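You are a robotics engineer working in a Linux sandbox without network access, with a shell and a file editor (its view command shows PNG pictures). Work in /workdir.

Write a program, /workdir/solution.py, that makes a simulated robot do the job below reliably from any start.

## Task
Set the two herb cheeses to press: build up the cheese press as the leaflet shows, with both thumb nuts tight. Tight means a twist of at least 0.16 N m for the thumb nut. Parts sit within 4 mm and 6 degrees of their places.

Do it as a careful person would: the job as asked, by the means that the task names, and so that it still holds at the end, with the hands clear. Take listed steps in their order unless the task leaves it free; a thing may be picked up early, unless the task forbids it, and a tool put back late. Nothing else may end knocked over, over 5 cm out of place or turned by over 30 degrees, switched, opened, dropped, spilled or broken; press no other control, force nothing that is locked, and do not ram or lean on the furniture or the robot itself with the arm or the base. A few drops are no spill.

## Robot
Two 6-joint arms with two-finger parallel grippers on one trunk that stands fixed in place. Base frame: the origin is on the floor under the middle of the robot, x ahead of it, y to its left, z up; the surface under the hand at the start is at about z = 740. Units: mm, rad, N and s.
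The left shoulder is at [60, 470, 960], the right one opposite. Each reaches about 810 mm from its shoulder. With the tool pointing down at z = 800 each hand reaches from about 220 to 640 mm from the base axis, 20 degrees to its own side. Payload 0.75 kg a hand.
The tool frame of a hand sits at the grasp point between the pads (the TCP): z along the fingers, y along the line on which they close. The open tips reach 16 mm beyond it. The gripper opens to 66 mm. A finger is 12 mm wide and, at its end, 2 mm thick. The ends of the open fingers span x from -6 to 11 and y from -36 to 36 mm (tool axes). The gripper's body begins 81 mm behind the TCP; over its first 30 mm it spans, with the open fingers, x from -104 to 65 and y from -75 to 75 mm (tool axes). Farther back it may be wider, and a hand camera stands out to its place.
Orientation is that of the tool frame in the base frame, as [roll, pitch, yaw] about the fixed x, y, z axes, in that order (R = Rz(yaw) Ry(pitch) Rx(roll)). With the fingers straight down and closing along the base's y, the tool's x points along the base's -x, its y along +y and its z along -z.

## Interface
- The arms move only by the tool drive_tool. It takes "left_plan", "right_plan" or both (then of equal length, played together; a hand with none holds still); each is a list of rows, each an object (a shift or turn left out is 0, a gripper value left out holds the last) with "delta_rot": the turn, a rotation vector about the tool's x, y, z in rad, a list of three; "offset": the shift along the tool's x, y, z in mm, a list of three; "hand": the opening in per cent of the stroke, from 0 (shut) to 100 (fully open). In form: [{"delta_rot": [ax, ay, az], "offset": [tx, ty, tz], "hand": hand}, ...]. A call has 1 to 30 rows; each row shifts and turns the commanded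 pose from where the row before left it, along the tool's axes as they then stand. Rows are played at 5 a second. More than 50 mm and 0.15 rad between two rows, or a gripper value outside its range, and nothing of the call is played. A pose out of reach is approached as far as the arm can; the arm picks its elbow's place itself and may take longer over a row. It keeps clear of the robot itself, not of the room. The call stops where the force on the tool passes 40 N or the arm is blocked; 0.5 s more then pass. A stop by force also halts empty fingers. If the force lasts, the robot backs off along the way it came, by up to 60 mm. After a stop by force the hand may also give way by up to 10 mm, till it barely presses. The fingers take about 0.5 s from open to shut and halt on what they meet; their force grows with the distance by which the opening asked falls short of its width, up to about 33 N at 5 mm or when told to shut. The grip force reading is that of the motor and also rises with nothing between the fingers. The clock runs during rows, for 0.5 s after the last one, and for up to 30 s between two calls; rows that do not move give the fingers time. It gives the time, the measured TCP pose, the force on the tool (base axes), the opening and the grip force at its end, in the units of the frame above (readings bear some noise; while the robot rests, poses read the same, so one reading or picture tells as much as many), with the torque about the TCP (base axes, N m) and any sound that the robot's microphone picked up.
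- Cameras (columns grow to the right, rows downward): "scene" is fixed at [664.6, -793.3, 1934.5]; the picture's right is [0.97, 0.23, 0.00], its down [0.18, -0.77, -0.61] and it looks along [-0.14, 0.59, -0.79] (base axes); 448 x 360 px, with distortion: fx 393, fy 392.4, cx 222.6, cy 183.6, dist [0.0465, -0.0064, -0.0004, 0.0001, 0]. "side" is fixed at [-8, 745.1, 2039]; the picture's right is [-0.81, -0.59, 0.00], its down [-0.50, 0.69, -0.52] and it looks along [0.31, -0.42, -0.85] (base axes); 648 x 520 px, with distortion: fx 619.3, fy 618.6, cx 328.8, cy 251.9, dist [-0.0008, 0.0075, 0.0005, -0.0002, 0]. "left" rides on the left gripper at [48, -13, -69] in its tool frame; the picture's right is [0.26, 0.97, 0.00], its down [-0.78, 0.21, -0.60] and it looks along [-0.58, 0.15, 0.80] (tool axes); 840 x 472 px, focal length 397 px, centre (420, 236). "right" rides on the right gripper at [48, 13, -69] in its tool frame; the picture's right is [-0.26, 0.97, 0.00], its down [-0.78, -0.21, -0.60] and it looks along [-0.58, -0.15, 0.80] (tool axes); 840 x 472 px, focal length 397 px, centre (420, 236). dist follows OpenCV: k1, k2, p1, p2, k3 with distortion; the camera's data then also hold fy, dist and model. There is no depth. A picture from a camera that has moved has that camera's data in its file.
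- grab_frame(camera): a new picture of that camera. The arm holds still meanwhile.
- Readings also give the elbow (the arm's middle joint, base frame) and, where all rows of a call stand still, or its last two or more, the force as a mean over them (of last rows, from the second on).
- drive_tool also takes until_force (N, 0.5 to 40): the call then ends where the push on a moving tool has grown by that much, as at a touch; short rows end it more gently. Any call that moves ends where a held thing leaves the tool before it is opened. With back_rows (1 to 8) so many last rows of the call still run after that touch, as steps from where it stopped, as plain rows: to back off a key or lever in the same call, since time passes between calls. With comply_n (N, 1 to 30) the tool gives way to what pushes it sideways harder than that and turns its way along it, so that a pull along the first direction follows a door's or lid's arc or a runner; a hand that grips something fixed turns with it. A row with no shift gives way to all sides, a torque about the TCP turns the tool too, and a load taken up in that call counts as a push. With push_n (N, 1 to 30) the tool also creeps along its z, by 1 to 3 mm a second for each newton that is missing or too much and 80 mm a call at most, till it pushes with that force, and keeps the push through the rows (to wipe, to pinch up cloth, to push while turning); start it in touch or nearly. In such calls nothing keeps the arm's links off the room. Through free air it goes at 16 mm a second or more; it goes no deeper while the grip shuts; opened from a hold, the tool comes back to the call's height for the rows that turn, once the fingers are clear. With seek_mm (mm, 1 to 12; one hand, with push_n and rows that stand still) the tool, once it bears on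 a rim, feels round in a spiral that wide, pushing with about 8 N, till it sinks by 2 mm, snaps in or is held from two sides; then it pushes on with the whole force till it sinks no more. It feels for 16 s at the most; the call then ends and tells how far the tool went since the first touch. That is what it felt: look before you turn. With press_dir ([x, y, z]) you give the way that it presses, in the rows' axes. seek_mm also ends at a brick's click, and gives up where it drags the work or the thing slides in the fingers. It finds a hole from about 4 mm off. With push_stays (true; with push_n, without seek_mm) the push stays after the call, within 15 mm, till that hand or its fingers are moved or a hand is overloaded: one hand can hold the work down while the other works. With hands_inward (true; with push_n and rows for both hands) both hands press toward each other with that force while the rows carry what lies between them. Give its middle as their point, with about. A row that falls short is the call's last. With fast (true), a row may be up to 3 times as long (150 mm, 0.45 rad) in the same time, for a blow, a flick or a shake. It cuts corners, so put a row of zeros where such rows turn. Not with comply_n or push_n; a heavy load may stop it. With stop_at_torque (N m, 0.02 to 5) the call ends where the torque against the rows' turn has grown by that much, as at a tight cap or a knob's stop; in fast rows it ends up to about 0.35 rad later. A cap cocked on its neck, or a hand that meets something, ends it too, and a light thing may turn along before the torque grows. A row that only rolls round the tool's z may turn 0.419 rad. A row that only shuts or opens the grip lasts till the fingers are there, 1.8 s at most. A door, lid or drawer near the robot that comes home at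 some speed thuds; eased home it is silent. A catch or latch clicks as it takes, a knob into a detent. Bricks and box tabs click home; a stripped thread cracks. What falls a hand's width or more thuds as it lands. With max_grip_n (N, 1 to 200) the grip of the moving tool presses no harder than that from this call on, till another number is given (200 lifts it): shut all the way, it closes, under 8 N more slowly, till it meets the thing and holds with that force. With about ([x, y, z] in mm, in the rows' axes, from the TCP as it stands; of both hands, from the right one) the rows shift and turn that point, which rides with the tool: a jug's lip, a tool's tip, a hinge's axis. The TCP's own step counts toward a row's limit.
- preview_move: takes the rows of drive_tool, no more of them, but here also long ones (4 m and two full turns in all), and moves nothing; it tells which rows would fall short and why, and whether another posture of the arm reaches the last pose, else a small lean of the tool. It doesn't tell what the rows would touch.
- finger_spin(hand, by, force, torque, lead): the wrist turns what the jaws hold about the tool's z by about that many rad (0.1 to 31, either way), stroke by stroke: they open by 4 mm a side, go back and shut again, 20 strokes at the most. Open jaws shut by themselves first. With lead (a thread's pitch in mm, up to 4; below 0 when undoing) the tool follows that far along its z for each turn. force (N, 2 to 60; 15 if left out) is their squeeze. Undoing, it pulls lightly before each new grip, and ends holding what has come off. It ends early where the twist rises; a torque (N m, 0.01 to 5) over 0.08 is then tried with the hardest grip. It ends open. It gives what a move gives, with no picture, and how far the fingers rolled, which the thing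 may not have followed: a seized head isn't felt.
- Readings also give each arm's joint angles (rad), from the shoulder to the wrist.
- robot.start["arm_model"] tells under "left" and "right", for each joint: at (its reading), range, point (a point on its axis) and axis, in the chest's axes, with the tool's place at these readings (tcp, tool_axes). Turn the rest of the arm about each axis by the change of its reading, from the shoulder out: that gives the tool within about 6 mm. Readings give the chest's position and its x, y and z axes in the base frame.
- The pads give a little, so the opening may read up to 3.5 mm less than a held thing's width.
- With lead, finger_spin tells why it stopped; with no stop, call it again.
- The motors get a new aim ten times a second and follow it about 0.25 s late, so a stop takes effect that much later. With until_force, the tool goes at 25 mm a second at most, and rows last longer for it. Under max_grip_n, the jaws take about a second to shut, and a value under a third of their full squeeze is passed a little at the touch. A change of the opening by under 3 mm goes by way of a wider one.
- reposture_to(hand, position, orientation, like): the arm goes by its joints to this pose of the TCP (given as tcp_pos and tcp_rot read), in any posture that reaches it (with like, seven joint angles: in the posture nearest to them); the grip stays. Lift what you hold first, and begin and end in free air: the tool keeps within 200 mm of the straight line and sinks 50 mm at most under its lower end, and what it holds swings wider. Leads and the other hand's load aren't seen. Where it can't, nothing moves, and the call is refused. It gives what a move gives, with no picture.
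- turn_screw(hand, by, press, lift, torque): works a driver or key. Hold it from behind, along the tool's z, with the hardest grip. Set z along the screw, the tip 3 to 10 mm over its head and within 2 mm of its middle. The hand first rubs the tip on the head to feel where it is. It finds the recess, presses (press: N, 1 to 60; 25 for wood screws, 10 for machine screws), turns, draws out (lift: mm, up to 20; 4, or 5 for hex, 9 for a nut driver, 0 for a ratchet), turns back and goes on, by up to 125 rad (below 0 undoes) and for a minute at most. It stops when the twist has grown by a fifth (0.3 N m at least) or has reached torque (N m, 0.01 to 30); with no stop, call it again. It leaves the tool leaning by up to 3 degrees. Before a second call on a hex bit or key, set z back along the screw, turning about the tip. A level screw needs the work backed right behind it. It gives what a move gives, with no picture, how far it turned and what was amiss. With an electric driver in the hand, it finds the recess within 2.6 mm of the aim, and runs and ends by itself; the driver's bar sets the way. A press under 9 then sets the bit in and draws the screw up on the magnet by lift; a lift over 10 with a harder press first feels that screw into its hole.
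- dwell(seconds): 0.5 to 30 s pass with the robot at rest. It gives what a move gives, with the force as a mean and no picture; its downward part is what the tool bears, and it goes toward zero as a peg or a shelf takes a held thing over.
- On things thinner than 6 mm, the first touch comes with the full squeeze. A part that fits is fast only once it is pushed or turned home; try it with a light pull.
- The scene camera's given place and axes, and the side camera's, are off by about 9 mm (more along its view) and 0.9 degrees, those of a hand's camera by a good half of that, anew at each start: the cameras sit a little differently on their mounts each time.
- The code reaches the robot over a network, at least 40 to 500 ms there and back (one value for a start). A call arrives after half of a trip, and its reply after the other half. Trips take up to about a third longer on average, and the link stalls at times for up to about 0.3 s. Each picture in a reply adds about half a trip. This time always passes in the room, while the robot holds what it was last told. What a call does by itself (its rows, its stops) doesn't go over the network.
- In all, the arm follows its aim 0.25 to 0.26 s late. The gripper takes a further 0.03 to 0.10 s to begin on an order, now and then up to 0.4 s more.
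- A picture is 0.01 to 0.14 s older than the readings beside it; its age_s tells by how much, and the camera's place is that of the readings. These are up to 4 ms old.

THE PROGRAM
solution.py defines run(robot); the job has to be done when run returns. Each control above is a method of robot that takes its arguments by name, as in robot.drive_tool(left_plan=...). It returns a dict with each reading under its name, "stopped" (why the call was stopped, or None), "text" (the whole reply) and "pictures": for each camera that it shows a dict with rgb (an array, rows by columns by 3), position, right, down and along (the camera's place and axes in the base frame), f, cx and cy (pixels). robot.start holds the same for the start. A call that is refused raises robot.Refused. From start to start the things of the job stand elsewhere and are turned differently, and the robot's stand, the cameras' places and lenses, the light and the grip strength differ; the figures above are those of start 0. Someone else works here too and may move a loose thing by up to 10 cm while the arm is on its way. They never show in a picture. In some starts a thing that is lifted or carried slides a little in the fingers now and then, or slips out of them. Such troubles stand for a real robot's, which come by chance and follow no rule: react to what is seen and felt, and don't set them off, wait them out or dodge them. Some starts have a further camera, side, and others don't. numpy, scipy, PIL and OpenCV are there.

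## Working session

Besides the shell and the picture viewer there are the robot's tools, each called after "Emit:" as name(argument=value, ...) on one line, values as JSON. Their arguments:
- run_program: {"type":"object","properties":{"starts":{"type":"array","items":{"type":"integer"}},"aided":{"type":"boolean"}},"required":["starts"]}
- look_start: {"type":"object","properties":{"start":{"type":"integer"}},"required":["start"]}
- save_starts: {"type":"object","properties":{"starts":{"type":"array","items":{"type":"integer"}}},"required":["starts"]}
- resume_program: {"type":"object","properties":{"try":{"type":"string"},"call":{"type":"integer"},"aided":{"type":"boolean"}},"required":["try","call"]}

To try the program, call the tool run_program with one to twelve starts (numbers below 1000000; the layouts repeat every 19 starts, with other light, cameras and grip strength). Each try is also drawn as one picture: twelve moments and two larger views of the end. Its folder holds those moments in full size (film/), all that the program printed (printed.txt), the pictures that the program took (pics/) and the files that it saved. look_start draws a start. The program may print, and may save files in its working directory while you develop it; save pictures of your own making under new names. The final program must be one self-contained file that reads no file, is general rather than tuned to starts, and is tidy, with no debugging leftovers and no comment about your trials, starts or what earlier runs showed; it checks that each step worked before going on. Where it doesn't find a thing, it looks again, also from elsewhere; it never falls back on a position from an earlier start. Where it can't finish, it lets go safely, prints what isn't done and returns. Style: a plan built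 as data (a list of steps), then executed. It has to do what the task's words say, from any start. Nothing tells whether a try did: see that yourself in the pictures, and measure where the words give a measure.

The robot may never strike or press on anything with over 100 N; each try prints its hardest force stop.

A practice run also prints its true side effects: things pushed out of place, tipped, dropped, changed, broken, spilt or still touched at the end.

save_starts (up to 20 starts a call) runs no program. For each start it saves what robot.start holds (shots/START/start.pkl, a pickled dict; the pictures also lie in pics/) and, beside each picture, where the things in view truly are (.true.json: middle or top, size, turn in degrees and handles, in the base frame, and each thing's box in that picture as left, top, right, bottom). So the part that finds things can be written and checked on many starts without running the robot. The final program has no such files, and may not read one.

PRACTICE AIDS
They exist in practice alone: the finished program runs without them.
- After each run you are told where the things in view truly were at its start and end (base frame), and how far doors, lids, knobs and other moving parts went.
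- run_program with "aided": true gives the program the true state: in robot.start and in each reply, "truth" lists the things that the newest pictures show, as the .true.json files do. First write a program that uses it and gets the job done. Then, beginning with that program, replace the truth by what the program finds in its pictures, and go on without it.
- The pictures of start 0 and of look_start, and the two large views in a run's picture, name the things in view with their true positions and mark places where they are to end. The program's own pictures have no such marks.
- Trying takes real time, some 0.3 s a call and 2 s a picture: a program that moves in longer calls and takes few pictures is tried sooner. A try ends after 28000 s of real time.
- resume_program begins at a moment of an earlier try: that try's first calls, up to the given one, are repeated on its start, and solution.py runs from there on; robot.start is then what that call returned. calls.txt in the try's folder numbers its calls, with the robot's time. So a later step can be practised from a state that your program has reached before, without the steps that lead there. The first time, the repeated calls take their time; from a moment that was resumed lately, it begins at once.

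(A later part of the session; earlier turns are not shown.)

```bash
cd /workdir/dev; cat src/g_job.py
```

```text
# ---------------------------------------------------------------------------- the job

# Views of the table from an arm: its swing towards the middle, the tool's distance from the shoulder
# and its height, and the hand's turn and tilt in degrees.
VIEWS = [(-8, 290, 1080, 0, -15), (14, 290, 1080, 0, -15), (36, 290, 1080, 0, -15), (58, 330, 1080, 0, -15),
         (40, 400, 1010, 0, 15), (20, 450, 1020, 75, 0), (35, 430, 1020, -85, 10), (5, 400, 1010, 0, 15)]
PARKED = (-10, 260, 1040, 0, 0)
SEARCH_GRID = corners((320, 510, 700), range(-600, 601, 200), (TABLE,))

# How far a part may be from where it is thought to be, as shifts and turns.
YIELDED = np.array([0.1, 0.1, 0.1, 0.4 * DEG, 0.2 * DEG, 0.3 * DEG])  # for each degree of the hand's slant
JOSTLED = np.array([0.6, 0.6, 0, 0, 0, 0.3 * DEG])

TIPS = corners((3,), (-30, 30), (16,))
PITCH, NUT_START, NUT_HOME, NUT_GAPE = 1.25, 178.0, 171.0, 50
TIGHT = 0.16 + 0.07  # N m beyond the free-running twist: what is asked, and a margin for the reading
ATTEMPTS, REPEATS = 12, 5  # tries at a step in all, and with the same setback
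DETOUR = 5.0  # the cost of setting a part down on its way


def view_pose(arm, swing, distance, height, turn, tilt):
    inward = 1 if arm.side == "right" else -1
    spot = SHOULDERS[arm.side] * (1, 1, 0) + apply(spin(inward * swing * DEG), (distance, 0, height))
    return frame(spot) @ pointing(inward * (swing + turn) * DEG, tilt * DEG)


def engaged(thing, seat, leeway):
    """Whether a held part is far enough into its seat to be let go."""
    error = inv(turned_like(thing.kind, seat, thing.pose())) @ thing.pose()
    turn = max(8 * DEG, leeway / thing.prisms[0].radius)
    return norm(error[:2, 3]) < 3.5 and error[2, 3] < leeway and norm(turn_of(error)) < turn


def in_place(thing, seat):
    return gap_to(thing, seat) < 4.5


class Job:
    def __init__(self, robot):
        self.arms = [Arm(robot, side) for side in SHOULDERS]
        self.world, self.clutter = World(self.arms), Clutter()
        self.parts, self.last_seen, self.tried = {}, {}, []

    # ------------------------------------------------------------------------ moving and looking

    def terrain(self, *without, besides=()):
        if not self.parts:
            return Terrain([], np.full(MAP_SHAPE, ROD_TOP, np.float32))
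        things = [thing for thing in self.world.things if thing not in without and thing.parent not in self.arms]
        return Terrain([*things, *besides], self.clutter.heights())

    def held_by(self, arm):
        return next((thing for thing in self.world.things if thing.parent is arm), None)

    def travel(self, arm, goal, opening=None):
        """Move one arm to a pose, with the other one out of the way."""
        for other in self.arms:
            if other is not arm and not other.parked:
                self.park(other)
        self.move(arm, goal, opening)

    def move(self, arm, goal, opening=None):
        thing = self.held_by(arm)
        load = np.zeros((0, 3)) if thing is None else apply(
            thing.local, np.vstack([skin(prism.vertices, 12) for prism in thing.prisms]))
        arm.parked = False
        if arm.adrift:
            arm.follow([within_reach(arm, rise(50) @ arm.pose())])
            arm.anchor()
        arm.follow(route(arm, goal, self.terrain(), load), opening)
        arm.learn_sag()

    def park(self, arm):
        self.move(arm, view_pose(arm, *PARKED))
        arm.parked = True

    def look(self, arm, widest=12, looseness=0):
        picture = arm.picture()
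        picture.mask_fingers(arm.mount)
        before_look(self, arm, picture, widest)  #dbg
        if looseness:
            self.world.follow_slide(arm, picture, self.held_by(arm), looseness)
        self.world.observe(arm, picture, widest)
        self.clutter.add(self.world, arm.camera(), picture)
        show(self, arm, picture)  #dbg
        return arm, picture

    def inspect(self, spot, distance, count, last=None, slope=0.0):
        """Look at a spot from several sides, other than that from which an arm has looked last."""
        views = []
        for arm, pose in itertools.islice(vantages(self.arms, spot, distance, self.terrain(), last, slope), count):
            self.travel(arm, pose, 66)
            views.append(self.look(arm))
        return views

    def survey(self):
        """Look over the table with both hands, calibrate the arms and find the parts."""
        self.parts.clear()
        self.world.forget()
        views = []
        for arm in self.arms:
            for view in VIEWS:
                self.travel(arm, view_pose(arm, *view), 66)
                views.append((arm, arm.picture()))
            pictures = [picture for _, picture in views[-len(VIEWS):]]
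            arm.mount = find_mount(pictures, MOUNTS[arm.side])
            for picture in pictures:
                picture.mask_fingers(arm.mount)
        postures = [arm.joints for arm in self.arms]
        align_roughly(views)
        for arm, picture in reversed(views):
            self.world.observe(arm, picture)
        self.world.covariance *= 9
        for arm, picture in views:
            self.world.observe(arm, picture)
            self.clutter.add(self.world, arm.camera(), picture)
            show(self, arm, picture)  #dbg
        for arm, joints in zip(self.arms, postures):
            arm.joints = joints
        if not self.world.loose("base"):
            raise Setback("the press's base was not found")
        base = self.parts["base"] = self.world.loose("base")[0]
        base.pinned = True
        self.inspect(base.pose()[:3, 3] + 40 * UP, 320, 3)
        for name, kind in KINDS.items():
            for thing in self.world.loose(name)[:kind.count]:
                thing.sure = True
        return True

    def press_seen(self):
        """Whether the last picture agrees with where the press is thought to stand."""
        sighting = pooled([part.sighting for part in self.parts.values()])
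        return sighting.share < 0.15 or sighting.sharp > 0.33

    def find_press(self):
        """Look at the press from above, and enter it anew if it has been moved."""
        base = self.parts["base"]
        for arm, pose in itertools.islice(vantages(self.arms, base.pose()[:3, 3], 430, self.terrain()), 5):
            self.travel(arm, pose, 66)
            self.world.doubt(base, 4 * JOSTLED)
            _, picture = self.look(arm, 26)
            if base.seen() and self.press_seen():
                return
            unexplained = self.world.unexplained(arm.camera(), picture, [])
            for _, found, kind in self.world.discover(arm.camera(), *unexplained):
                if kind == "base":
                    for other in self.world.things[:]:
                        if other.parent is None and not other.pinned and base.prisms[0].distance(
                                apply(inv(found), other.pose()[:3, 3])) < 5:
                            self.world.drop(other)
                    self.world.put(base, turned_like(kind, found, base.pose()), ON_TABLE)
                    self.world.fit(arm, picture, 26)
        raise Setback("the press was not found again")

    def examine(self, kind, spot, hints):
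        """Look at a spot from several sides for a missing part, which may lie any way up."""
        return self.world.locate(kind, self.inspect(spot, 320, 3, slope=30 * DEG), hints)

    def leads(self, kind, hints):
        """Spots worth examining for a missing part: first the obvious ones, then what shows from above."""
        likely = self.last_seen.get(kind, self.parts["base"].middle())
        yield from [thing.middle() for thing in self.world.loose(kind) if not thing.sure]
        yield from [self.last_seen.pop(kind)] if kind in self.last_seen else []
        yield from [hint[:3, 3] for hint in hints]
        for spot in sorted(SEARCH_GRID, key=lambda spot: norm(spot - likely)):
            for _, picture in self.inspect(spot, 340, 1):
                guesses = self.world.guesses(kind, picture)
                yield from [apply(pose, KINDS[kind].prisms[0].middle) for score, pose in guesses if score > 0.72]

    def gather(self, kind, hints=()):
        """The parts of a kind that are still to be fitted; look about till all are accounted for."""
        wanted = KINDS[kind].count - sum(part.kind == kind for part in self.parts.values())
        leads, examined = self.leads(kind, hints), []
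        while len(things := [thing for thing in self.world.loose(kind) if thing.sure]) < wanted:
            spot = next(leads, None)
            if spot is None:
                raise Setback(f"a {kind} is nowhere to be seen")
            if all(norm((spot - other)[:2]) > 45 for other in examined):
                examined.append(spot)
                found = self.examine(kind, spot, hints)
                if found and norm((found.middle() - spot)[:2]) > 70:
                    found = self.examine(kind, found.middle(), hints)
                trace("examined", spot=spot, found=found and found.middle(), axis=found and found.pose()[:3, 2])  #dbg
                if found:
                    found.sure, found.evidence = True, 2.0
                    self.world.put(found, found.pose(), 2 * SEATED, pivot=found.middle())
        return things

    def lose(self, thing):
        """Strike a part off, and note where to look for it."""
        self.last_seen[thing.kind] = np.r_[thing.middle()[:2], TABLE + 10]
        if thing in self.world.things:
            self.world.drop(thing)

    # ------------------------------------------------------------------------ picking and placing

    def relay(self, thing, starts, ends, goal, terrain):
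        """The cost of the easiest way to the goal by way of a place on the table, and its first transfer.
        A part that is laid on its side there may yet be stood up on another place."""
        if not (starts and ends):
            return np.inf, None
        kind, relays = thing.kind, []
        standing = dict.fromkeys(ways_for(self.arms, kind), Hold(2 * DETOUR, np.eye(4), SQUARE))
        for place in free_places(kind, tipped(thing.pose()), terrain, self.clutter, goal[:3, 3]):
            onward = {**standing, **ends} if tipped(place) else ends
            first = transfer_between(starts, holds(starts, kind, place, PICK_HOVER, terrain), place)
            second = first and transfer_between(holds(onward, kind, place, PICK_HOVER, terrain), onward, goal)
            if second:
                relays.append((first.cost + second.cost + DETOUR, first))
            if len(relays) == 8:
                break
        return min(relays, key=lambda relay: relay[0], default=(np.inf, None))

    def pick_ups(self, thing, ways, terrain):
        """The holds on a loose part, with a surcharge on ways like those that have not worked."""
        starts = holds(ways, thing.kind, thing.pose(), PICK_HOVER, terrain, SLANTS.get(thing.kind, ()))
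        return {way: hold._replace(cost=hold.cost + 2 * sum(
            way.arm is other.arm and abs(way.tilt - other.tilt) < 15 * DEG for other in self.tried))
            for way, hold in starts.items()}

    def plan(self, things, goal, hover):
        """How to take one of these parts, which one, and whether it goes straight to the goal.
        A part that lies on the press is in the way, and so comes first."""
        base, kind, plans = self.parts["base"], things[0].kind, []
        things = [thing for thing in things if base.prisms[0].distance(
            apply(inv(base.pose()), thing.middle()) * (1, 1, 0)) < 15] or things
        ways = ways_for(self.arms, kind, any(tipped(thing.pose()) for thing in things))
        ends = holds(ways, kind, goal, hover, self.terrain(things[0]))
        for thing in things:
            terrain = self.terrain(thing)
            starts = self.pick_ups(thing, ways, terrain)
            self.dbg = ends, starts  #dbg
            transfer = transfer_between({way: hold for way, hold in starts.items() if not hold.slant[0]}, ends, goal)
            plans.append((transfer.cost if transfer else np.inf, transfer, thing, True))
            if min(plan[0] for plan in plans) > 3 * DETOUR:
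                plans.append((*self.relay(thing, starts, ends, goal, terrain), thing, False))
        cost, *plan = min(plans, key=lambda plan: plan[0])
        if cost == np.inf:
            self.lose(things[0])
            raise Setback(f"no arm can bring the {kind} to its place")
        return plan

    def confirm(self, arm, thing):
        """Look whether a loose part is still where it was."""
        before = thing.pose()
        self.world.doubt(thing, (2, 2, 0, 0, 0, 1 * DEG))
        self.look(arm, 26)
        trace("hover", sighting=thing.sighting, moved=(thing.pose() - before)[:3, 3])  #dbg
        if not (thing in self.world.things and thing.seen()):
            self.lose(thing)
            raise Setback(f"the {thing.kind} is not where it was")
        if norm((thing.pose() - before)[:3, 3]) > 10:
            thing.sure = False
            raise Setback(f"the {thing.kind} has been moved")

    def take(self, thing, transfer):
        arm, grip, planned = transfer.arm, transfer.grip, thing.pose()
        tips = TIPS * (1, grip.width / 60, 1)
        top = apply(planned, thing.vertices())[:, 2].max()
        gate = top - apply(planned @ transfer.approach, tips)[:, 2].min() + 6

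        def target():
            return turned_like(thing.kind, thing.pose(), planned) @ transfer.approach

        self.travel(arm, rise(PICK_HOVER) @ target(), 66)
        arm.anchor()
        self.confirm(arm, thing)
        arm.open_to(roomy_gape(grip.width, target(), self.terrain(thing)))
        arm.lower(rise(gate + 4) @ target(), tips, 0, 2)
        self.confirm(arm, thing)
        self.tried.append(transfer)
        short = arm.lower(target(), tips, gate, 1, 1.5 if transfer.slant[0] else 0)
        trace("down", short=short)  #dbg
        if short < 3:
            arm.shut(12 if thing.kind == "cheese" else 200)
            trace("shut", opening=arm.opening)  #dbg
            if arm.grips(grip.width):
                aside = apply(inv(arm.pose()) @ target(), FINGERTIP)[1]
                held = frame(-aside * arm.pose()[:3, 1]) @ target() @ inv(transfer.grasp)
                self.world.put(thing, held, IN_FINGERS * 0.3 + YIELDED * norm(transfer.slant), arm, FINGERTIP)
                arm.transfer = transfer
                return arm.lift(25)
        arm.open_to(gape(grip.width))
        arm.lift(40)
        self.lose(thing)
        raise Setback(f"the fingers missed the {thing.kind}")

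    def check_hold(self, arm, thing, looseness):
        """Look at the part in the fingers, which may have slid."""
        if not arm.grips(arm.transfer.grip.width):
            raise Setback(f"the {thing.kind} has left the fingers")
        self.look(arm, 36, looseness)
        trace("held", sighting=thing.sighting, at=thing.local[:3, 3], axis=thing.local[:3, 2],  #dbg
              press=pooled([part.sighting for part in self.parts.values()]))  #dbg
< truncated lines 297-329 >
...) @ tool_pose(), probes, 0, 2)
            self.check_hold(arm, thing, 0.3)
            short = arm.lower(tool_pose(), probes, entry + 5, slack, beyond, feel=True)
            self.jostle(support)
            self.check_hold(arm, thing, 0.4)
            for _ in range(2):
                if leeway < short < entry - 6:
                    arm.lift(6)
                    short = arm.lower(tool_pose(), probes, short + 3, slack, beyond, feel=True)
                    self.check_hold(arm, thing, 0.4)
            trace("placed", short=short, error=(inv(seat()) @ thing.pose())[:3, 3], tilt=tilt_of(thing.pose()) / DEG)  #dbg
            if engaged(thing, seat(), leeway):
                return arm.relax()
            arm.lift(15)
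            self.world.doubt(self.parts["base"], 3 * JOSTLED)
        raise Setback(f"the {thing.kind} does not go into its place")

    def let_go(self, arm, thing, rest, parent):
        """Open the fingers and draw back; the part is taken to come to rest in the given pose."""
        arm.open_to(roomy_gape(arm.transfer.grip.width, arm.pose(), self.terrain()))
        self.world.put(thing, rest, SEATED, parent)
        arm.lift(30)
        self.move(arm, within_reach(arm, rise(45) @ arm.pose()), 66)

    def set_down(self, arm, thing, tool):
        """Lower the held part on to the table, where it would rest if the tool had this pose."""
        self.travel(arm, rise(35) @ tool)
        self.check_hold(arm, thing, 1)
        level = self.stance(arm, thing, tool @ inv(arm.transfer.grasp), 35, tool)
        if level is not None:
            tool = level
        tool = rise(-height_of(thing.kind, tool @ thing.local)) @ tool
        self.travel(arm, rise(25) @ tool)
        short = arm.lower(tool, TIPS, 10, 3, 3)
        trace("set", short=short, level=level is not None)  #dbg
        arm.relax()
        self.let_go(arm, thing, settled(thing.kind, thing.pose()), None)
        self.world.doubt(thing, SHIFTED / 3)
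        self.look(arm, 26)

    def appraise(self, thing, views, start):
        """How well a part suits some pictures, starting from the state before they were taken in."""
        state = self.world.snapshot()
        self.world.restore(start)
        self.world.review(views, thing)
        self.world.restore(state)
        return thing.sighting

    def check_seat(self, arm, thing, seat, entry):
        """Look at a fitted part from several sides. It counts as seated unless it is not there, or
        is clearly seen outside of its place."""
        start, spot = self.world.snapshot(), thing.middle()
        views = [self.look(arm), *self.inspect(spot, 260, 1, arm)]
        sighting = self.appraise(thing, views, start)
        trace("seat", sighting=sighting, error=(inv(seat()) @ thing.pose())[:3, 3], home=(inv(self.parts["base"].pose()) @ thing.pose())[:3, 3])  #dbg
        if sighting.sharp > 0.64 and in_place(thing, seat()):
            return
        views += self.inspect(spot, 260, 2, views[-1][0], 30 * DEG)
        sighting, state = self.appraise(thing, views, start), self.world.snapshot()
        self.world.drop(thing)
        rival = self.world.locate(thing.kind, views, [seat(), seat() @ rise(entry)])
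        self.world.restore(state)
        trace("doubt", hoped=sighting, rival=rival and rival.sighting, error=rival and (inv(seat()) @ rival.pose())[:3, 3])  #dbg
        if rival and norm(rival.middle() - spot) < 80 and (
                rival.sighting.sharp > sighting.sharp + 0.1 and rival.sighting.tally > sighting.tally):
            sighting = rival.sighting
            self.world.put(thing, rival.pose(), SEATED, thing.parent)
        if sighting.share > 0.2 and (sighting.coloured < 0.5 or sighting.sharp < 0.25):
            self.lose(thing)
            raise Setback(f"the {thing.kind} did not stay in the press")
        if sighting.sharp > 0.5 and not in_place(thing, seat()):
            self.world.put(thing, thing.pose(), SEATED)
            raise Setback(f"the {thing.kind} sits askew")

    def fit(self, kind, name, under, place, entry, slack, drop):
        """Put a part on the one under it, at a place in the base's frame, and tell whether it is there yet.
        The part begins to engage at `entry` above the pose in which it is let go, lined up to within
        `slack`, and then slides down by `drop`."""
        base, support = self.parts["base"], self.parts[under]

        def seat():
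            return turned_like(support.kind, support.pose(), base.pose()) @ frame(place - support.place)

        things = self.gather(kind, [seat()])
        thing = next((thing for thing in things if in_place(thing, seat())), None)
        if thing:
            self.world.put(thing, thing.pose(), SEATED, support)
        else:
            transfer, thing, direct = self.plan(things, seat() @ rise(drop), entry + 35)
            trace("plan", arm=transfer.arm.side, cost=transfer.cost, direct=direct, tilt=transfer.tilt / DEG,  #dbg
                  slant=transfer.slant, at=thing.pose()[:3, 3], lie=tilt_of(thing.pose()) / DEG)  #dbg
            arm, tool = transfer.arm, transfer.goal @ transfer.grasp
            self.take(thing, transfer)
            if not direct:
                self.set_down(arm, thing, tool)
                return False
            self.world.doubt(support, JOSTLED)
            self.bring(arm, thing, support, lambda: seat() @ rise(drop), tool, entry, slack, 0 if drop else 3)
            if support is not base:  # the plays of stacked parts must not add up
                centred = turned_like(kind, base.pose() @ frame(place + drop * UP), thing.pose())
                arm.slide(centred @ inv(thing.local), thing.local[:3, 3])
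            near = inv(seat()) @ thing.pose()
            self.let_go(arm, thing, seat() @ frame(near[:3, 3] * (1, 1, 0), UP * bearing(near[:2, 0])), support)
            self.jostle(support)
            self.check_seat(arm, thing, seat, entry)
        self.parts[name], thing.place = thing, place
        self.tried.clear()
        return True

    def make_room(self):
        """Move a part that the finished press would hem in to a freer place; tell whether none is left."""
        press = Thing("base")
        press.prisms, press.local = FINISHED_PRESS, self.parts["base"].pose()
        for thing in [thing for kind in ("spring", "washer", "nut") for thing in self.gather(kind)]:
            ways, later = ways_for(self.arms, thing.kind), self.terrain(thing, besides=[press])
            if not any(hold.cost < 18 for hold in holds(ways, thing.kind, thing.pose(), PICK_HOVER, later).values()):
                goal, starts = press.pose() @ rise(ROD_TOP), self.pick_ups(thing, ways, self.terrain(thing))
                cost, transfer = self.relay(thing, starts, holds(ways, thing.kind, goal, 0, later), goal, later)
                if cost < 30:
                    self.take(thing, transfer)
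                    self.set_down(transfer.arm, thing, transfer.goal @ transfer.grasp)
                    return False
        return True

    # ------------------------------------------------------------------------ screwing

    def straddle(self, arm, nut, grasps):
        """Look at a nut and lower the open fingers around it, midway in the stroke; return the stroke's poses."""
        self.travel(arm, within_reach(arm, rise(45) @ frame(nut.pose()[:3, 3]) @ grasps[len(grasps) // 2]), 66)
        arm.anchor()
        self.world.doubt(self.parts["base"], JOSTLED)
        self.world.doubt(nut, (0, 0, 1.5, 0, 0, 10 * DEG))
        self.look(arm, 18)
        trace("nut", sighting=nut.sighting, at=nut.local[:3, 3])  #dbg
        if nut.sighting.coloured < 0.5:
            self.parts = {name: part for name, part in self.parts.items() if part is not nut}
            self.lose(nut)
            raise Setback("the nut is not seen on its rod")
        tools = frame(nut.pose()[:3, 3]) @ grasps
        arm.open_to(NUT_GAPE)
        if arm.lower(tools[len(tools) // 2], TIPS * (1, 0.5, 1), 18, 1.5) > 3:
            raise Setback("the fingers do not get around the nut")
        arm.learn_droop()
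        return tools

    def grip_nut(self, arm):
        arm.shut(200)
        if not arm.grips(GRIPS["nut"][0].width):
            raise Setback("the fingers missed the nut")

    def run_down(self, arm, nut, tools, twists):
        """Screw a nut down by about two turns, and tell whether it has come to a stop.
        The twists that are read while it runs free are added to the list."""
        stroke, turned = tools[len(tools) // 2:], 0
        while True:
            angle = (len(stroke) - 1) * STROKE_STEP
            sink, press = PITCH * angle / (2 * np.pi), 3 if nut.local[2, 3] > NUT_START - 0.3 else 1.5
            pressed = np.array([rise(-press - depth) for depth in np.linspace(0, sink, len(stroke))])
            self.grip_nut(arm)
            nearly_home = nut.local[2, 3] - sink < NUT_HOME + 1.8
            stopped = arm.sweep(pressed @ stroke, 0.05 if nearly_home else 0.145, stop_at_torque=0.14)
            trace("stroke", stopped=stopped, twist=arm.twist, force=arm.force, off=apply(arm.pose(), PAD) - apply(nut.pose(), KNOB))  #dbg
            if not stopped:
                twists.append(arm.twist)
                nut.local = nut.local @ rise(-sink) @ spin(-angle)
            arm.open_to(NUT_GAPE)
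            stroke = tools = rise(-sink) @ tools
            turned += angle
            if stopped or turned > 9 or not arm.sweep_to(tools[::-1]):
                return stopped

    def tighten(self, kind, name, *fitting):
        """Run a nut down to its washer, then twist it till the wrist's torque shows that it is tight.
        A nut that has come off its rod is fitted again."""
        if name not in self.parts and not self.fit(kind, name, *fitting):
            return False
        nut, twists, stopped = self.parts[name], [], False
        on_rod = [part for part in self.parts.values() if norm((part.pose() - nut.pose())[:2, 3]) < 6]
        arm, grasps = longest_stroke(self.arms, frame(nut.pose()[:3, 3]), self.terrain(*on_rod))
        trace("arc", arm=arm.side, n=len(grasps), tilt=180 - tilt_of(grasps[0]) / DEG)  #dbg
        for _ in range(14):
            tools = self.straddle(arm, nut, grasps)
            if not stopped or nut.local[2, 3] > NUT_HOME + 2.5:
                stopped = self.run_down(arm, nut, tools, twists)
            elif arm.sweep_to(tools[len(tools) // 2:max(len(tools) // 2 - 3, 0):-1]):
                enough = np.median([0.1, *twists]) + TIGHT
                self.grip_nut(arm)
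                twist, stopped = arm.wring(nut.pose()[:3, 3], enough), False
                arm.open_to(NUT_GAPE)
                if twist > enough:
                    print(f"The {name} is tight: {twist - enough + TIGHT:.2f} N m beyond its free run.")
                    return True
        raise Setback(f"the {name} does not get tight")

    # ------------------------------------------------------------------------ setbacks

    def resting_place(self, arm, thing):
        """A pose of the tool in which the held part rests on a free spot nearby."""
        terrain, choices = self.terrain(), []
        for place in free_places(thing.kind, thing.kind in FALLS, terrain, self.clutter, thing.pose()[:3, 3]):
            tools = place @ symmetries(thing.kind, place) @ arm.transfer.grasp
            cost, number = easiest(arm, tools, PICK_HOVER, gape(arm.transfer.grip.width), terrain)
            if cost < np.inf:
                choices.append((cost + 0.3 * len(choices), tools[number]))
            if len(choices) == 10:
                break
        if not choices:
            raise Setback(f"there is no spot on which to set the {thing.kind} down")
        return min(choices, key=lambda choice: choice[0])[1]

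    def free_hands(self):
        """Set a part that is still held down on a free spot, and strike off one that has been lost."""
        for arm in self.arms:
            thing = self.held_by(arm)
            if thing is None:
                if arm.opening < 36:
                    arm.open_to(round(arm.opening) + 14)
            elif not arm.grips(arm.transfer.grip.width):
                self.lose(thing)
            else:
                self.set_down(arm, thing, self.resting_place(arm, thing))

    def recover(self):
        self.free_hands()
        if self.parts and not self.press_seen():
            self.find_press()

    def clear_away(self):
        self.free_hands()
        for arm in self.arms:
            if not arm.parked:
                self.park(arm)
        return True


Step = namedtuple("Step", "title action details")


def fit(name, under, place, entry, slack, drop=0):
    return Step(f"fit the {name}", Job.fit, (name.split()[-1], name, under, np.array(place), entry, slack, drop))


def on_rod(name, side, height, slack, drop=0):
    return fit(name, "base", (side * ROD_X, 0, height), ROD_TOP - height - drop, slack, drop)


PAIR = (("first", -1), ("second", 1))
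NUTS = [on_rod(f"{which} nut", side, NUT_START, 0.5) for which, side in PAIR]
PLAN = [
    Step("find the parts", Job.survey, ()),
    fit("tray", "base", (0, 0, 13), 12, 0.8),
    fit("grid", "tray", (0, 0, 17), 18, 0.8),
    *[fit(f"{which} mould", "grid", (side * RING_X, 0, 22), 7, 0.7) for which, side in PAIR],
    *[fit(f"{which} cheese", f"{which} mould", (side * RING_X, 0, 26), 23, 0.8, drop=33) for which, side in PAIR],
    *[fit(f"{which} follower", f"{which} mould", (side * RING_X, 0, 72), 10, 0.6) for which, side in PAIR],
    Step("make room for the last parts", Job.make_room, ()),
    on_rod("bar", 0, 112, 0.7),
    *[on_rod(f"{which} spring", side, 128, 0.6, drop=2) for which, side in PAIR],
    *[on_rod(f"{which} washer", side, 164, 0.6, drop=2) for which, side in PAIR],
    *NUTS,
    *[Step(step.title.replace("fit", "tighten"), Job.tighten, step.details) for step in NUTS],
]


def persevere(job, step):
    """Try a step till it has worked, clearing up after each setback; tell whether it has."""
    setbacks, upset = [], False
    for _ in range(ATTEMPTS):
        try:
            if upset:
                job.recover()
            upset = False
            if step.action(job, *step.details):
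                return True
        except Exception as setback:
            print(f"Setback while trying to {step.title}: {setback}")
            failed(setback)  #dbg
            setbacks.append(str(setback))
            upset = True
            if setbacks.count(setbacks[-1]) == REPEATS:
                break
    return False


def run(robot):
    job, to_do = Job(robot), list(PLAN)
    job, to_do = resume(job, to_do)  #dbg
    while to_do and persevere(job, to_do[0]):
        to_do.pop(0)
        checkpoint(job, to_do)  #dbg
    if not persevere(job, Step("clear the hands", Job.clear_away, ())):
        print("The hands could not be cleared.")
    print("Not done: " + "; ".join(step.title for step in to_do) if to_do else "The cheeses are set to press.")
```

```bash
cd /workdir/dev; sed -n 295,332p src/g_job.py; cat src/f_arm.py
```

```text
        trace("held", sighting=thing.sighting, at=thing.local[:3, 3], axis=thing.local[:3, 2],  #dbg
              press=pooled([part.sighting for part in self.parts.values()]))  #dbg

    def stance(self, arm, thing, pose, hover, model):
        """The easiest pose of the tool that gives the held part this pose, preferably like the model; or None."""
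        tools = pose @ symmetries(thing.kind, pose) @ inv(thing.local)
        cost, number = easiest(arm, tools, hover, gape(arm.transfer.grip.width), self.terrain(),
                               3 * norm((tools - model)[:, :3, :3], axis=(1, 2)))
        return tools[number] if cost < np.inf else None

    def jostle(self, part):
        """Allow for a part of the press, and those under it, having been pushed about within their play."""
        self.world.doubt(part, JOSTLED * (2.5 if part.kind == "grid" else 1))
        if part.parent and part.parent.parent:
            self.jostle(part.parent)

    def bring(self, arm, thing, support, seat, model, entry, slack, beyond):
        """Lower the held part into its seat, a function that gives its pose as it is known at the time.
        The tool keeps the heading of the model pose."""
        def tool_pose():
            return turned_like(thing.kind, seat(), model @ thing.local) @ inv(thing.local)

        leeway = np.clip(entry / 2, 3, 6)
        for _ in range(4):
            self.travel(arm, rise(entry + 35) @ tool_pose())
            self.check_hold(arm, thing, 1)
            if norm(turn_of(inv(model) @ tool_pose())) > 8 * DEG:
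                model = self.stance(arm, thing, seat(), entry + 35, model)
                if model is None:
                    raise Setback(f"the {thing.kind} has turned too far in the fingers")
                continue
            if not self.press_seen():
                raise Setback("the press is not where it was")
            probes = apply(thing.local, thing.prisms[0].rim[::8] * 0.85)
            arm.lower(rise(entry + 9) @ tool_pose(), probes, 0, 2)
            self.check_hold(arm, thing, 0.3)
            short = arm.lower(tool_pose(), probes, entry + 5, slack, beyond, feel=True)
            self.jostle(support)


# ---------------------------------------------------------------------------- driving an arm

FRICTION = np.array([5, 11, 5.5, 8, 2.5, 5]) / 1000  # how far a turning joint trails its aim
TOUCH = 4.0  # N of upward force, beyond that in free air, that tell of a contact


class Arm(Chain):
    """An arm on the robot. `aim` is the commanded posture; the soft joints trail it."""
    PLAY = np.array([1, 0, 0, 0, 0, 1], bool)  # joints that trail by friction alone, without a load

    def __init__(self, robot, side):
        super().__init__(side)
        self.robot, self.parked, self.adrift = robot, False, True
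        self.sag = self.free_lag = self.droop = np.zeros(6)
        self.transfer = None
        self.read(robot.start)
        self.aim = self.joints_at_look = self.joints

    def read(self, reply):
        turn = Rotation.from_euler("xyz", reply[f"{self.side}_tcp_rot"]).as_rotvec()
        self.joints = backward(self.side, frame(reply[f"{self.side}_tcp_pos"], turn))
        self.opening = reply[f"{self.side}_opening"]
        self.twist = reply[f"{self.side}_ft_torque"][2]
        self.posture = list(reply[f"{self.side}_joint angles"])
        self.force = np.array(reply[f"{self.side}_ft_force"])

    def send(self, rows, **options):
        """Play rows, and tell whether they ended at the torque that was asked for."""
        for first in range(0, len(rows), 30):
            reply = self.robot.drive_tool(**{f"{self.side}_plan": rows[first:first + 30]}, **options)
            self.read(reply)
            if reply["stopped"] or "out of reach" in reply["text"]:
                self.aim, self.adrift = self.joints, True
                if "torque grew" in str(reply["stopped"]):
                    return True
                raise Setback(f"the {self.side} arm stopped short ({reply['stopped'] or 'out of reach'})")
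        return False

    def rows_to(self, aims, pace=40.0, swing=0.145):
        """The rows that take the aim through these postures."""
        rows = []
        for aim in aims:
            aim = np.maximum(aim, (-9, -9, 0.3, -9, -9, -9))
            step = inv(forward(self.side, self.aim)) @ forward(self.side, aim)
            turn = turn_of(step)
            count = 1 + int(max(norm(step[:3, 3]) / pace, norm(turn) / swing))
            rows += [{"offset": (frame(turn=-turn * done / count)[:3, :3] @ step[:3, 3] / count).tolist(),
                      "delta_rot": (turn / count).tolist()} for done in range(count)]
            self.aim = aim
        return rows

    def anchor(self):
        """Rows only shift the aim, which drifts and is reset by stops; this sets it outright, in free air."""
        pose = forward(self.side, self.aim)
        self.read(self.robot.reposture_to(hand=self.side, position=pose[:3, 3].tolist(),
                                          orientation=Rotation.from_matrix(pose[:3, :3]).as_euler("xyz").tolist(),
                                          like=self.posture))
        self.adrift = False

    def follow(self, poses, opening=None):
        rows = self.rows_to([self.joints_for(pose) + self.sag for pose in poses])
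        self.send(rows + ([] if opening is None else [jaws(opening)]))

    def learn_sag(self):
        self.sag = self.sag + np.where(self.PLAY, 0, 0.3 * (self.aim - self.joints - self.sag))

    def open_to(self, opening):
        self.send([jaws(opening), {}])

    def shut(self, force):
        self.send([jaws(0), {}], max_grip_n=force)

    def grips(self, width):
        return max(width - 4.5, 0.8) < self.opening < width + 4.5

    def nudge(self, motion):
        """A short move of the aim. A joint that is stuck in its play gets the push that frees it."""
        aim = self.joints_for(motion @ self.pose_at(self.aim))
        sense = np.sign(aim - self.aim) * (self.PLAY & (abs(aim - self.aim) > 0.0007))
        self.send(self.rows_to([aim + sense * np.maximum(0, 0.004 - sense * (self.aim - self.joints))], pace=12))

    def steer(self, goal, point, step, band):
        """Go down by a step, and correct what is more than the band off the goal's line. Smaller
        errors are left alone, since every correction sets the joints' friction off anew."""
        pose, axes = self.pose(), spin(self.joints[0])[:3, :3]
        gap, turn = (apply(goal, point) - apply(pose, point)) @ axes, turn_of(goal @ inv(pose)) @ axes
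        shift = axes @ (gap * (abs(gap) > band) * (0.8, 1, 0)) - step * UP
        self.nudge(frame(shift) @ about(apply(pose, point), axes @ (0.7 * turn * (abs(turn) > 0.008))))

    def lower(self, goal, probes, gate, slack, beyond=0.0, feel=False):
        """Go straight down to the goal, or beyond it, till something is met; return how far above it
        the tool ends. At the gate's height, first get the probes (points that ride with the tool)
        within slack of their line. With feel, try to jiggle past what is met."""
        free, lined_up, met = [], False, np.inf
        for _ in range(60):
            gaps = apply(self.pose(), probes) - apply(goal, probes)
            height, astray = gaps[:, 2].mean(), norm(gaps[:, :2], axis=1).max()
            trace("lower", height=height, astray=astray, force=self.force)  #dbg
            if not lined_up:
                free.append(np.clip(self.force[2], -0.3, 2))
                self.free_lag = self.aim - self.joints
                if height < gate + 1.5:
                    lined_up, slack = astray < slack or height < gate - 2.5, slack * 1.1
            if height < 0.6 - beyond:
                break
            if self.force[2] - np.median(free) > TOUCH:
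                if not feel or height < 2.5 or height > met - 1.5:
                    break
                met = height
                self.jiggle()
                continue
            if lined_up:
                step = min(np.clip(0.6 * min(height, gate - 4 - height), 3.5, 12), height + beyond + 0.5)
            else:
                step = np.clip(0.6 * (height - gate), 1.5, 30)
            self.steer(goal, probes.mean(0), step, 0.5 if not lined_up else 1 if height > gate - 9 else 2)
        return height

    def jiggle(self):
        """Bear down lightly and rock the wrist's joints, so that a part slips off an edge that it has caught on."""
        relaxed = self.joints + np.where(self.PLAY, 0, self.free_lag)
        middle = self.joints_for(rise(-3) @ self.pose_at(relaxed))
        rolls, pitches = np.array([(1, 0), (-1, 0), (0, 1), (0, -1), (1, 1), (-1, -1), (1, -1), (-1, 1), (0, 0)]).T
        roll = 0.019 / max(np.sin(middle[4]), 0.5)
        rocks = np.outer(rolls, (0, 0, 0, roll, 0, -roll * np.cos(middle[4]))) + np.outer(pitches, (0, 0, 0, 0, 0.013, 0))
        self.send(self.rows_to(middle + np.repeat(rocks, 2, 0)))
        trace("jiggle", force=self.force)  #dbg

    def relax(self):
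        """Take back the push with which the tool bears on something."""
        self.send(self.rows_to([self.joints + np.where(self.PLAY, 0, self.free_lag)]))

    def slide(self, goal, point):
        """Bring a point that rides with the tool on to its line, without going up or down."""
        level = apply(self.pose(), point)[2]
        for _ in range(9):
            here = apply(self.pose(), point)
            trace("slide", gap=here - apply(goal, point), force=self.force)  #dbg
            if norm((here - apply(goal, point))[:2]) < 0.6:
                return
            self.steer(goal, point, 0.5 * (here[2] - level), 0.3)
        self.relax()

    def lift(self, height):
        """Go straight up after going down, allowing for the joints' friction to reverse."""
        was, lag = self.pose(), np.where(self.PLAY, 0, self.free_lag)
        wanted = [self.joints_for(within_reach(self, rise(part) @ was, 2)) for part in np.linspace(0, height, 5)[1:]]
        lag = lag + 2 * FRICTION * (0, 1, 1, 0, 1, 0) * np.tanh((wanted[1] - self.joints) / 0.008)
        self.send(self.rows_to([joints + lag for joints in wanted]))
        trace("lift", moved=(self.pose() - was)[:3, 3] @ spin(self.joints[0])[:3, :3], flip=1e3 * (self.aim - self.joints - self.free_lag), way=1e3 * (wanted[1] - self.joints_for(was)))  #dbg

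    def learn_droop(self):
        """After going down: the joints' lag without the part that is due to friction."""
        came = np.tanh((self.joints - self.joints_for(rise(12) @ self.pose())) / 0.004)
        self.droop = np.where(self.PLAY, 0, self.aim - self.joints - FRICTION * came)

    def sweep(self, poses, swing=0.145, **options):
        """Follow a smooth path closely, leading each joint by its friction."""
        wanted = np.array([self.joints_for(pose) for pose in poses])
        leads = FRICTION * np.tanh(np.diff(wanted, axis=0) / 0.004)
        return self.send(self.rows_to(wanted[1:] + self.droop + leads, swing=swing), **options)

    def sweep_to(self, poses):
        """Follow a path with open fingers; tell whether the pads have come to within a few millimetres of its end."""
        self.sweep(poses)
        for _ in range(4):
            if norm(apply(self.pose(), PAD) - apply(poses[-1], PAD)) < 2.8:
                return True
            lack = 0.7 * (self.joints_for(poses[-1]) - self.joints)
            self.droop = self.droop + 0.7 * lack
            self.send(self.rows_to([self.aim + lack]))
        return False

    def wring(self, centre, enough):
        """Turn clockwise by small steps till the twist reads enough or the pads slip off; return the reading."""
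        start = apply(self.pose(), PAD)
        for _ in range(14):
            self.nudge(about(centre, -2 * DEG * UP))
            trace("wring", twist=self.twist, slid=apply(self.pose(), PAD) - start)  #dbg
            if self.twist > enough or norm(apply(self.pose(), PAD) - start) > 4:
                break
        return self.twist

    def picture(self):
        picture = Picture(self.robot.grab_frame(camera=self.side)["pictures"][self.side]["rgb"],
                          self.joints, self.opening, self.tint)
        self.tint = picture.tint
        return picture


def jaws(opening):
    """A row that only sets the gripper."""
    return {"hand": float(np.clip(opening / 0.66, 0, 100))}
```

```bash
cd /workdir/dev; cat wrap.py; cat use.sh build.py main_sol.py; cat /tmp/st.py /tmp/hist.py
```

```text
# development wrapper: counts calls, saves checkpoints and overlays, prints traces
import os,sys,pickle,time,traceback
os.environ['OMP_NUM_THREADS']='1'
import numpy as np,cv2
import sol
from dbg import upgrade
from dbg import overlay
BUDGET=1700;MAXT=4200
class Proxy:
    def __init__(s,robot,n=0): s.__dict__.update(robot=robot,n=n,start=robot.start,Refused=robot.Refused,last=robot.start,limit=n+BUDGET,t0=time.time(),truth=None,gauge=np.zeros(3))
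    def __getattr__(s,k):
        f=getattr(s.robot,k)
        def g(**kw):
            if s.n>s.limit or time.time()>s.t0+MAXT: raise KeyboardInterrupt('budget')
            s.n+=1;r=f(**kw)
            if 't' in r: s.last=r
            if k=='grab_frame': s.truth=r.get('truth')
            if k=='grab_frame': cv2.imwrite('raw_%04d.png'%s.n,r['pictures'][kw['camera']]['rgb'][...,::-1],[16,1])
            if r.get('stopped'): trace('STOPPED',why=r['stopped'][:90])
            for l in r.get('text','').split('\n'):
                if 'sound' in l or 'heard' in l: trace('SOUND',l=l[:100])
            return r
        return g
P=None;LOG=None;SHOWN=0
QUIET={'lower','turn','hover','held'}
def fmt(v):
    if isinstance(v,(float,np.floating)): return '%.2f'%v
    if isinstance(v,np.ndarray): return '['+' '.join('%.2f'%x for x in v.ravel())+']'
    if isinstance(v,tuple): return '('+' '.join(fmt(x) for x in v)+')'
    return str(v)
def trace(tag,**kw):
    line='%d %s '%(P.n,tag)+' '.join('%s=%s'%(k,fmt(v)) for k,v in kw.items())
    LOG.write(line+'\n');LOG.flush()
    if tag not in QUIET and VERBOSE: print(line)
def dump(job,name):
    for a in job.arms: a.robot=None
    pickle.dump((P.n,job),open(name,'wb'))
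    for a in job.arms: a.robot=P
def middle(t):
    V=np.vstack([p.vertices for p in t.prisms]);m=(V.min(0)+V.max(0))/2
    return sol.apply(t.pose(),m)
def truth(job,arm):
    T=P.truth if isinstance(P.truth,list) else P.truth['things']
    pickle.dump(T,open('tr_%04d.pkl'%P.n,'wb'))
    def near(t):
        c=[x for x in T if x['name'].split()[-1]==t.kind]
        return min(c,key=lambda x:np.linalg.norm(x['centre']-middle(t))) if c else None
    b=job.parts['base'];tb=near(b)
    if tb: P.gauge=tb['centre']-middle(b)+(0,0,4.9)
    t=job.held_by(arm);x=t and near(t)
    if x:
        yaw=(x['yaw']-np.degrees(sol.bearing(t.pose()[:2,0]))+90)%180-90 if sol.KINDS[t.kind].turns else 0
        trace('truth',kind=t.kind,err=x['centre']-middle(t)-P.gauge,yaw=float(yaw),tilt=(float(x.get('tilt',0)),float(np.degrees(sol.tilt_of(t.pose())))),inhand=sol.apply(np.linalg.inv(arm.pose()),x['centre']-P.gauge),base=bool(tb))
def show(job,arm,pic):
    global SHOWN
    SHOWN+=1
    try:
        if P.truth and job.parts: truth(job,arm)
    except Exception: traceback.print_exc(file=LOG)
    cv2.imwrite('ov_%04d_%03d.jpg'%(P.n,SHOWN),overlay(job.world,arm,pic),[1,85])
def before_look(job,arm,pic,widest):
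    c,job.clutter=job.clutter,None
    job.dbg=(arm.side,pic.joints,pic.opening,pic.tint,widest)
    dump(job,'look_%04d.pkl'%P.n);job.clutter=c
def checkpoint(job,todo):
    dump(job,'ck_%04d.pkl'%P.n);trace('step',name=todo[0].title if todo else 'end',t=P.last['t'],cpu=time.process_time(),wall=time.time()-P.t0)
def failed(e):
    trace('SETBACK',why=str(e))
    if not isinstance(e,sol.Setback): traceback.print_exc(file=LOG);traceback.print_exc(file=sys.stdout,limit=-2)
VERBOSE=False;JOB=None
def setup(robot,ck=None):
    global P,LOG
    LOG=open('trace.txt','w')
    n,old=pickle.load(open(ck,'rb')) if ck else (0,None)
    P=Proxy(robot,n)
    def resume(job,todo):
        global JOB
        JOB=job=old or job
        if old:
            for a in job.arms: a.robot=P;a.droop=np.zeros(6)
            upgrade(job)
            todo=[s for s in todo[1:] if s.title.replace('fit the ','') not in job.parts]
        return job,todo
    sol.failed=failed
    sol.trace,sol.show,sol.checkpoint,sol.before_look,sol.resume=trace,show,checkpoint,before_look,resume
    return P
def inject(robot,chance,only=None,tip=0.5):
    """development only: let parts fall on their way, to exercise the recovery"""
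    rng=np.random.default_rng(int(abs(robot.start['left_tcp_pos'][0])*10+abs(robot.start['right_tcp_pos'][1])*1000))
    bring=sol.Job.bring;done=set()
    def wrapped(job,arm,thing,support,seat,model,entry,*a):
        key=len(job.parts)
        if key in done or (only and thing.kind not in only) or rng.random()>chance:
            done.add(key);return bring(job,arm,thing,support,seat,model,entry,*a)
        done.add(key)
        load=sol.apply(thing.local,np.vstack([sol.skin(p.vertices,12) for p in thing.prisms]))
        if thing.kind in sol.FALLS and rng.random()<tip:
            place=next(p for p in sol.free_places(thing.kind,False,job.terrain(),job.clutter,(thing.middle()+seat()[:3,3])/2+rng.normal(0,30,3)) if np.linalg.norm((p[:3,3]-sol.SHOULDERS[arm.side])[:2])<560)
            for _ in range(200):
                tool=sol.frame(place[:3,3]+(0,0,75))@sol.pointing(rng.uniform(0,6.3),(arm.transfer.tilt-np.radians(58)) if arm.transfer.tilt>0 else arm.transfer.tilt+np.radians(62))
                if sol.strain(arm,tool)<8 and sol.crowding(arm,tool,66,job.terrain())<4: break
            else: tool=arm.pose()
            job.travel(arm,tool);arm.open_to(66)
        else:
            rows=arm.rows_to([arm.joints_for(p)+arm.sag for p in sol.route(arm,sol.rise(entry+35)@model,job.terrain(),load)])
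            k=max(3,int(len(rows)*rng.uniform(.25,.8)));rows=rows[:k];rows[-3]['hand']=100;arm.send(rows)
        arm.shut(200);arm.aim,arm.adrift=arm.joints,True
        raise sol.Setback('INJECTED drop of the '+thing.kind)
    sol.Job.bring=wrapped
#!/bin/bash
# use.sh [run call] : build, and set the checkpoint from which solution.py resumes
cd /workdir/dev; python build.py
if [ -n "$1" ]; then d=$(ls -d /workdir/runs/$1*|head -1); sed "s#^RESUME=None#RESUME='$d/ck_$(printf %04d $2).pkl'#" main_sol.py > ../solution.py; else cp main_sol.py ../solution.py; fi
python -c "import sol"
import glob,re,sys
src=''.join(open(f).read() for f in sorted(glob.glob('/workdir/dev/src/*.py')))
open('/workdir/dev/sol.py','w').write(src)
import sys
sys.path.insert(0,'/workdir/dev')
import wrap,sol,traceback
RESUME=None
def run(robot):
    P=wrap.setup(robot,RESUME)
    #EXTRA
    try: sol.run(P)
    except BaseException:
        traceback.print_exc(file=sys.stdout);wrap.dump(wrap.JOB,'fail.pkl')
import glob,re,sys,collections
stat=collections.defaultdict(list)
for pat in sys.argv[1:]:
  for d in sorted(glob.glob('/workdir/runs/%s_*'%pat)):
    cur=None;rec=None
    for l in open(d+'/trace.txt'):
        p=l.split()
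        if len(p)<2 or not p[0].isdigit(): continue
        if p[1]=='step':
            if rec: rec['n']=int(p[0])-rec['s'];stat[cur].append(rec)
            cur=re.search(r'name=(.*) t=',l).group(1).replace('first ','').replace('second ','');rec=dict(s=int(p[0]),j=0,pl=0,sb=0,d=d[-7:])
        elif rec:
            if p[1]=='jiggle': rec['j']+=1
            if p[1]=='placed': rec['pl']+=1
            if p[1]=='SETBACK': rec['sb']+=1
for k,v in stat.items():
    print(k,len(v),'calls',sorted(r['n'] for r in v)[len(v)//2],'| jig/placed/setbacks:',' '.join('%s:%d/%d/%d'%(r['d'].split('t')[-1],r['j'],r['pl'],r['sb']) for r in v if r['j'] or r['pl']>1 or r['sb']))
import glob,pickle,numpy as np,re,sys
for d in sorted(glob.glob('/workdir/runs/%s_*'%sys.argv[1])):
    ev={}
    for l in open(d+'/trace.txt'):
        p=l.split()
        if len(p)>1 and p[1]=='placed': ev[int(p[0])]='P'
        if len(p)>1 and p[1]=='step': ev[int(p[0])]='|'+re.search(r'name=(.*) t=',l).group(1).split()[-1][:3]
    out=[];prev=None
    for f in sorted(glob.glob(d+'/tr_*.pkl')):
        n=int(f[-8:-4]);T=pickle.load(open(f,'rb'))
        b=[x for x in T if x['name'].endswith('base')];g=[x for x in T if x['name'].endswith('grid')]
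        if b and g:
            b=b[0];a=np.radians(b['yaw']);R=np.array([[np.cos(a),np.sin(a)],[-np.sin(a),np.cos(a)]])
            o=R@(np.array(g[0]['centre'][:2])-b['centre'][:2])
            if np.linalg.norm(o)<10 and g[0]['centre'][2]<780:
                s='(%.0f,%.0f)'%tuple(o+0.0)
                if prev is None or np.linalg.norm(o-prev)>0.5: out.append(s)
                prev=o
        if n in ev and prev is not None: out.append(ev[n])
        if ev.get(n)=='|spr': break
    print(d[-7:],' '.join(out))
```

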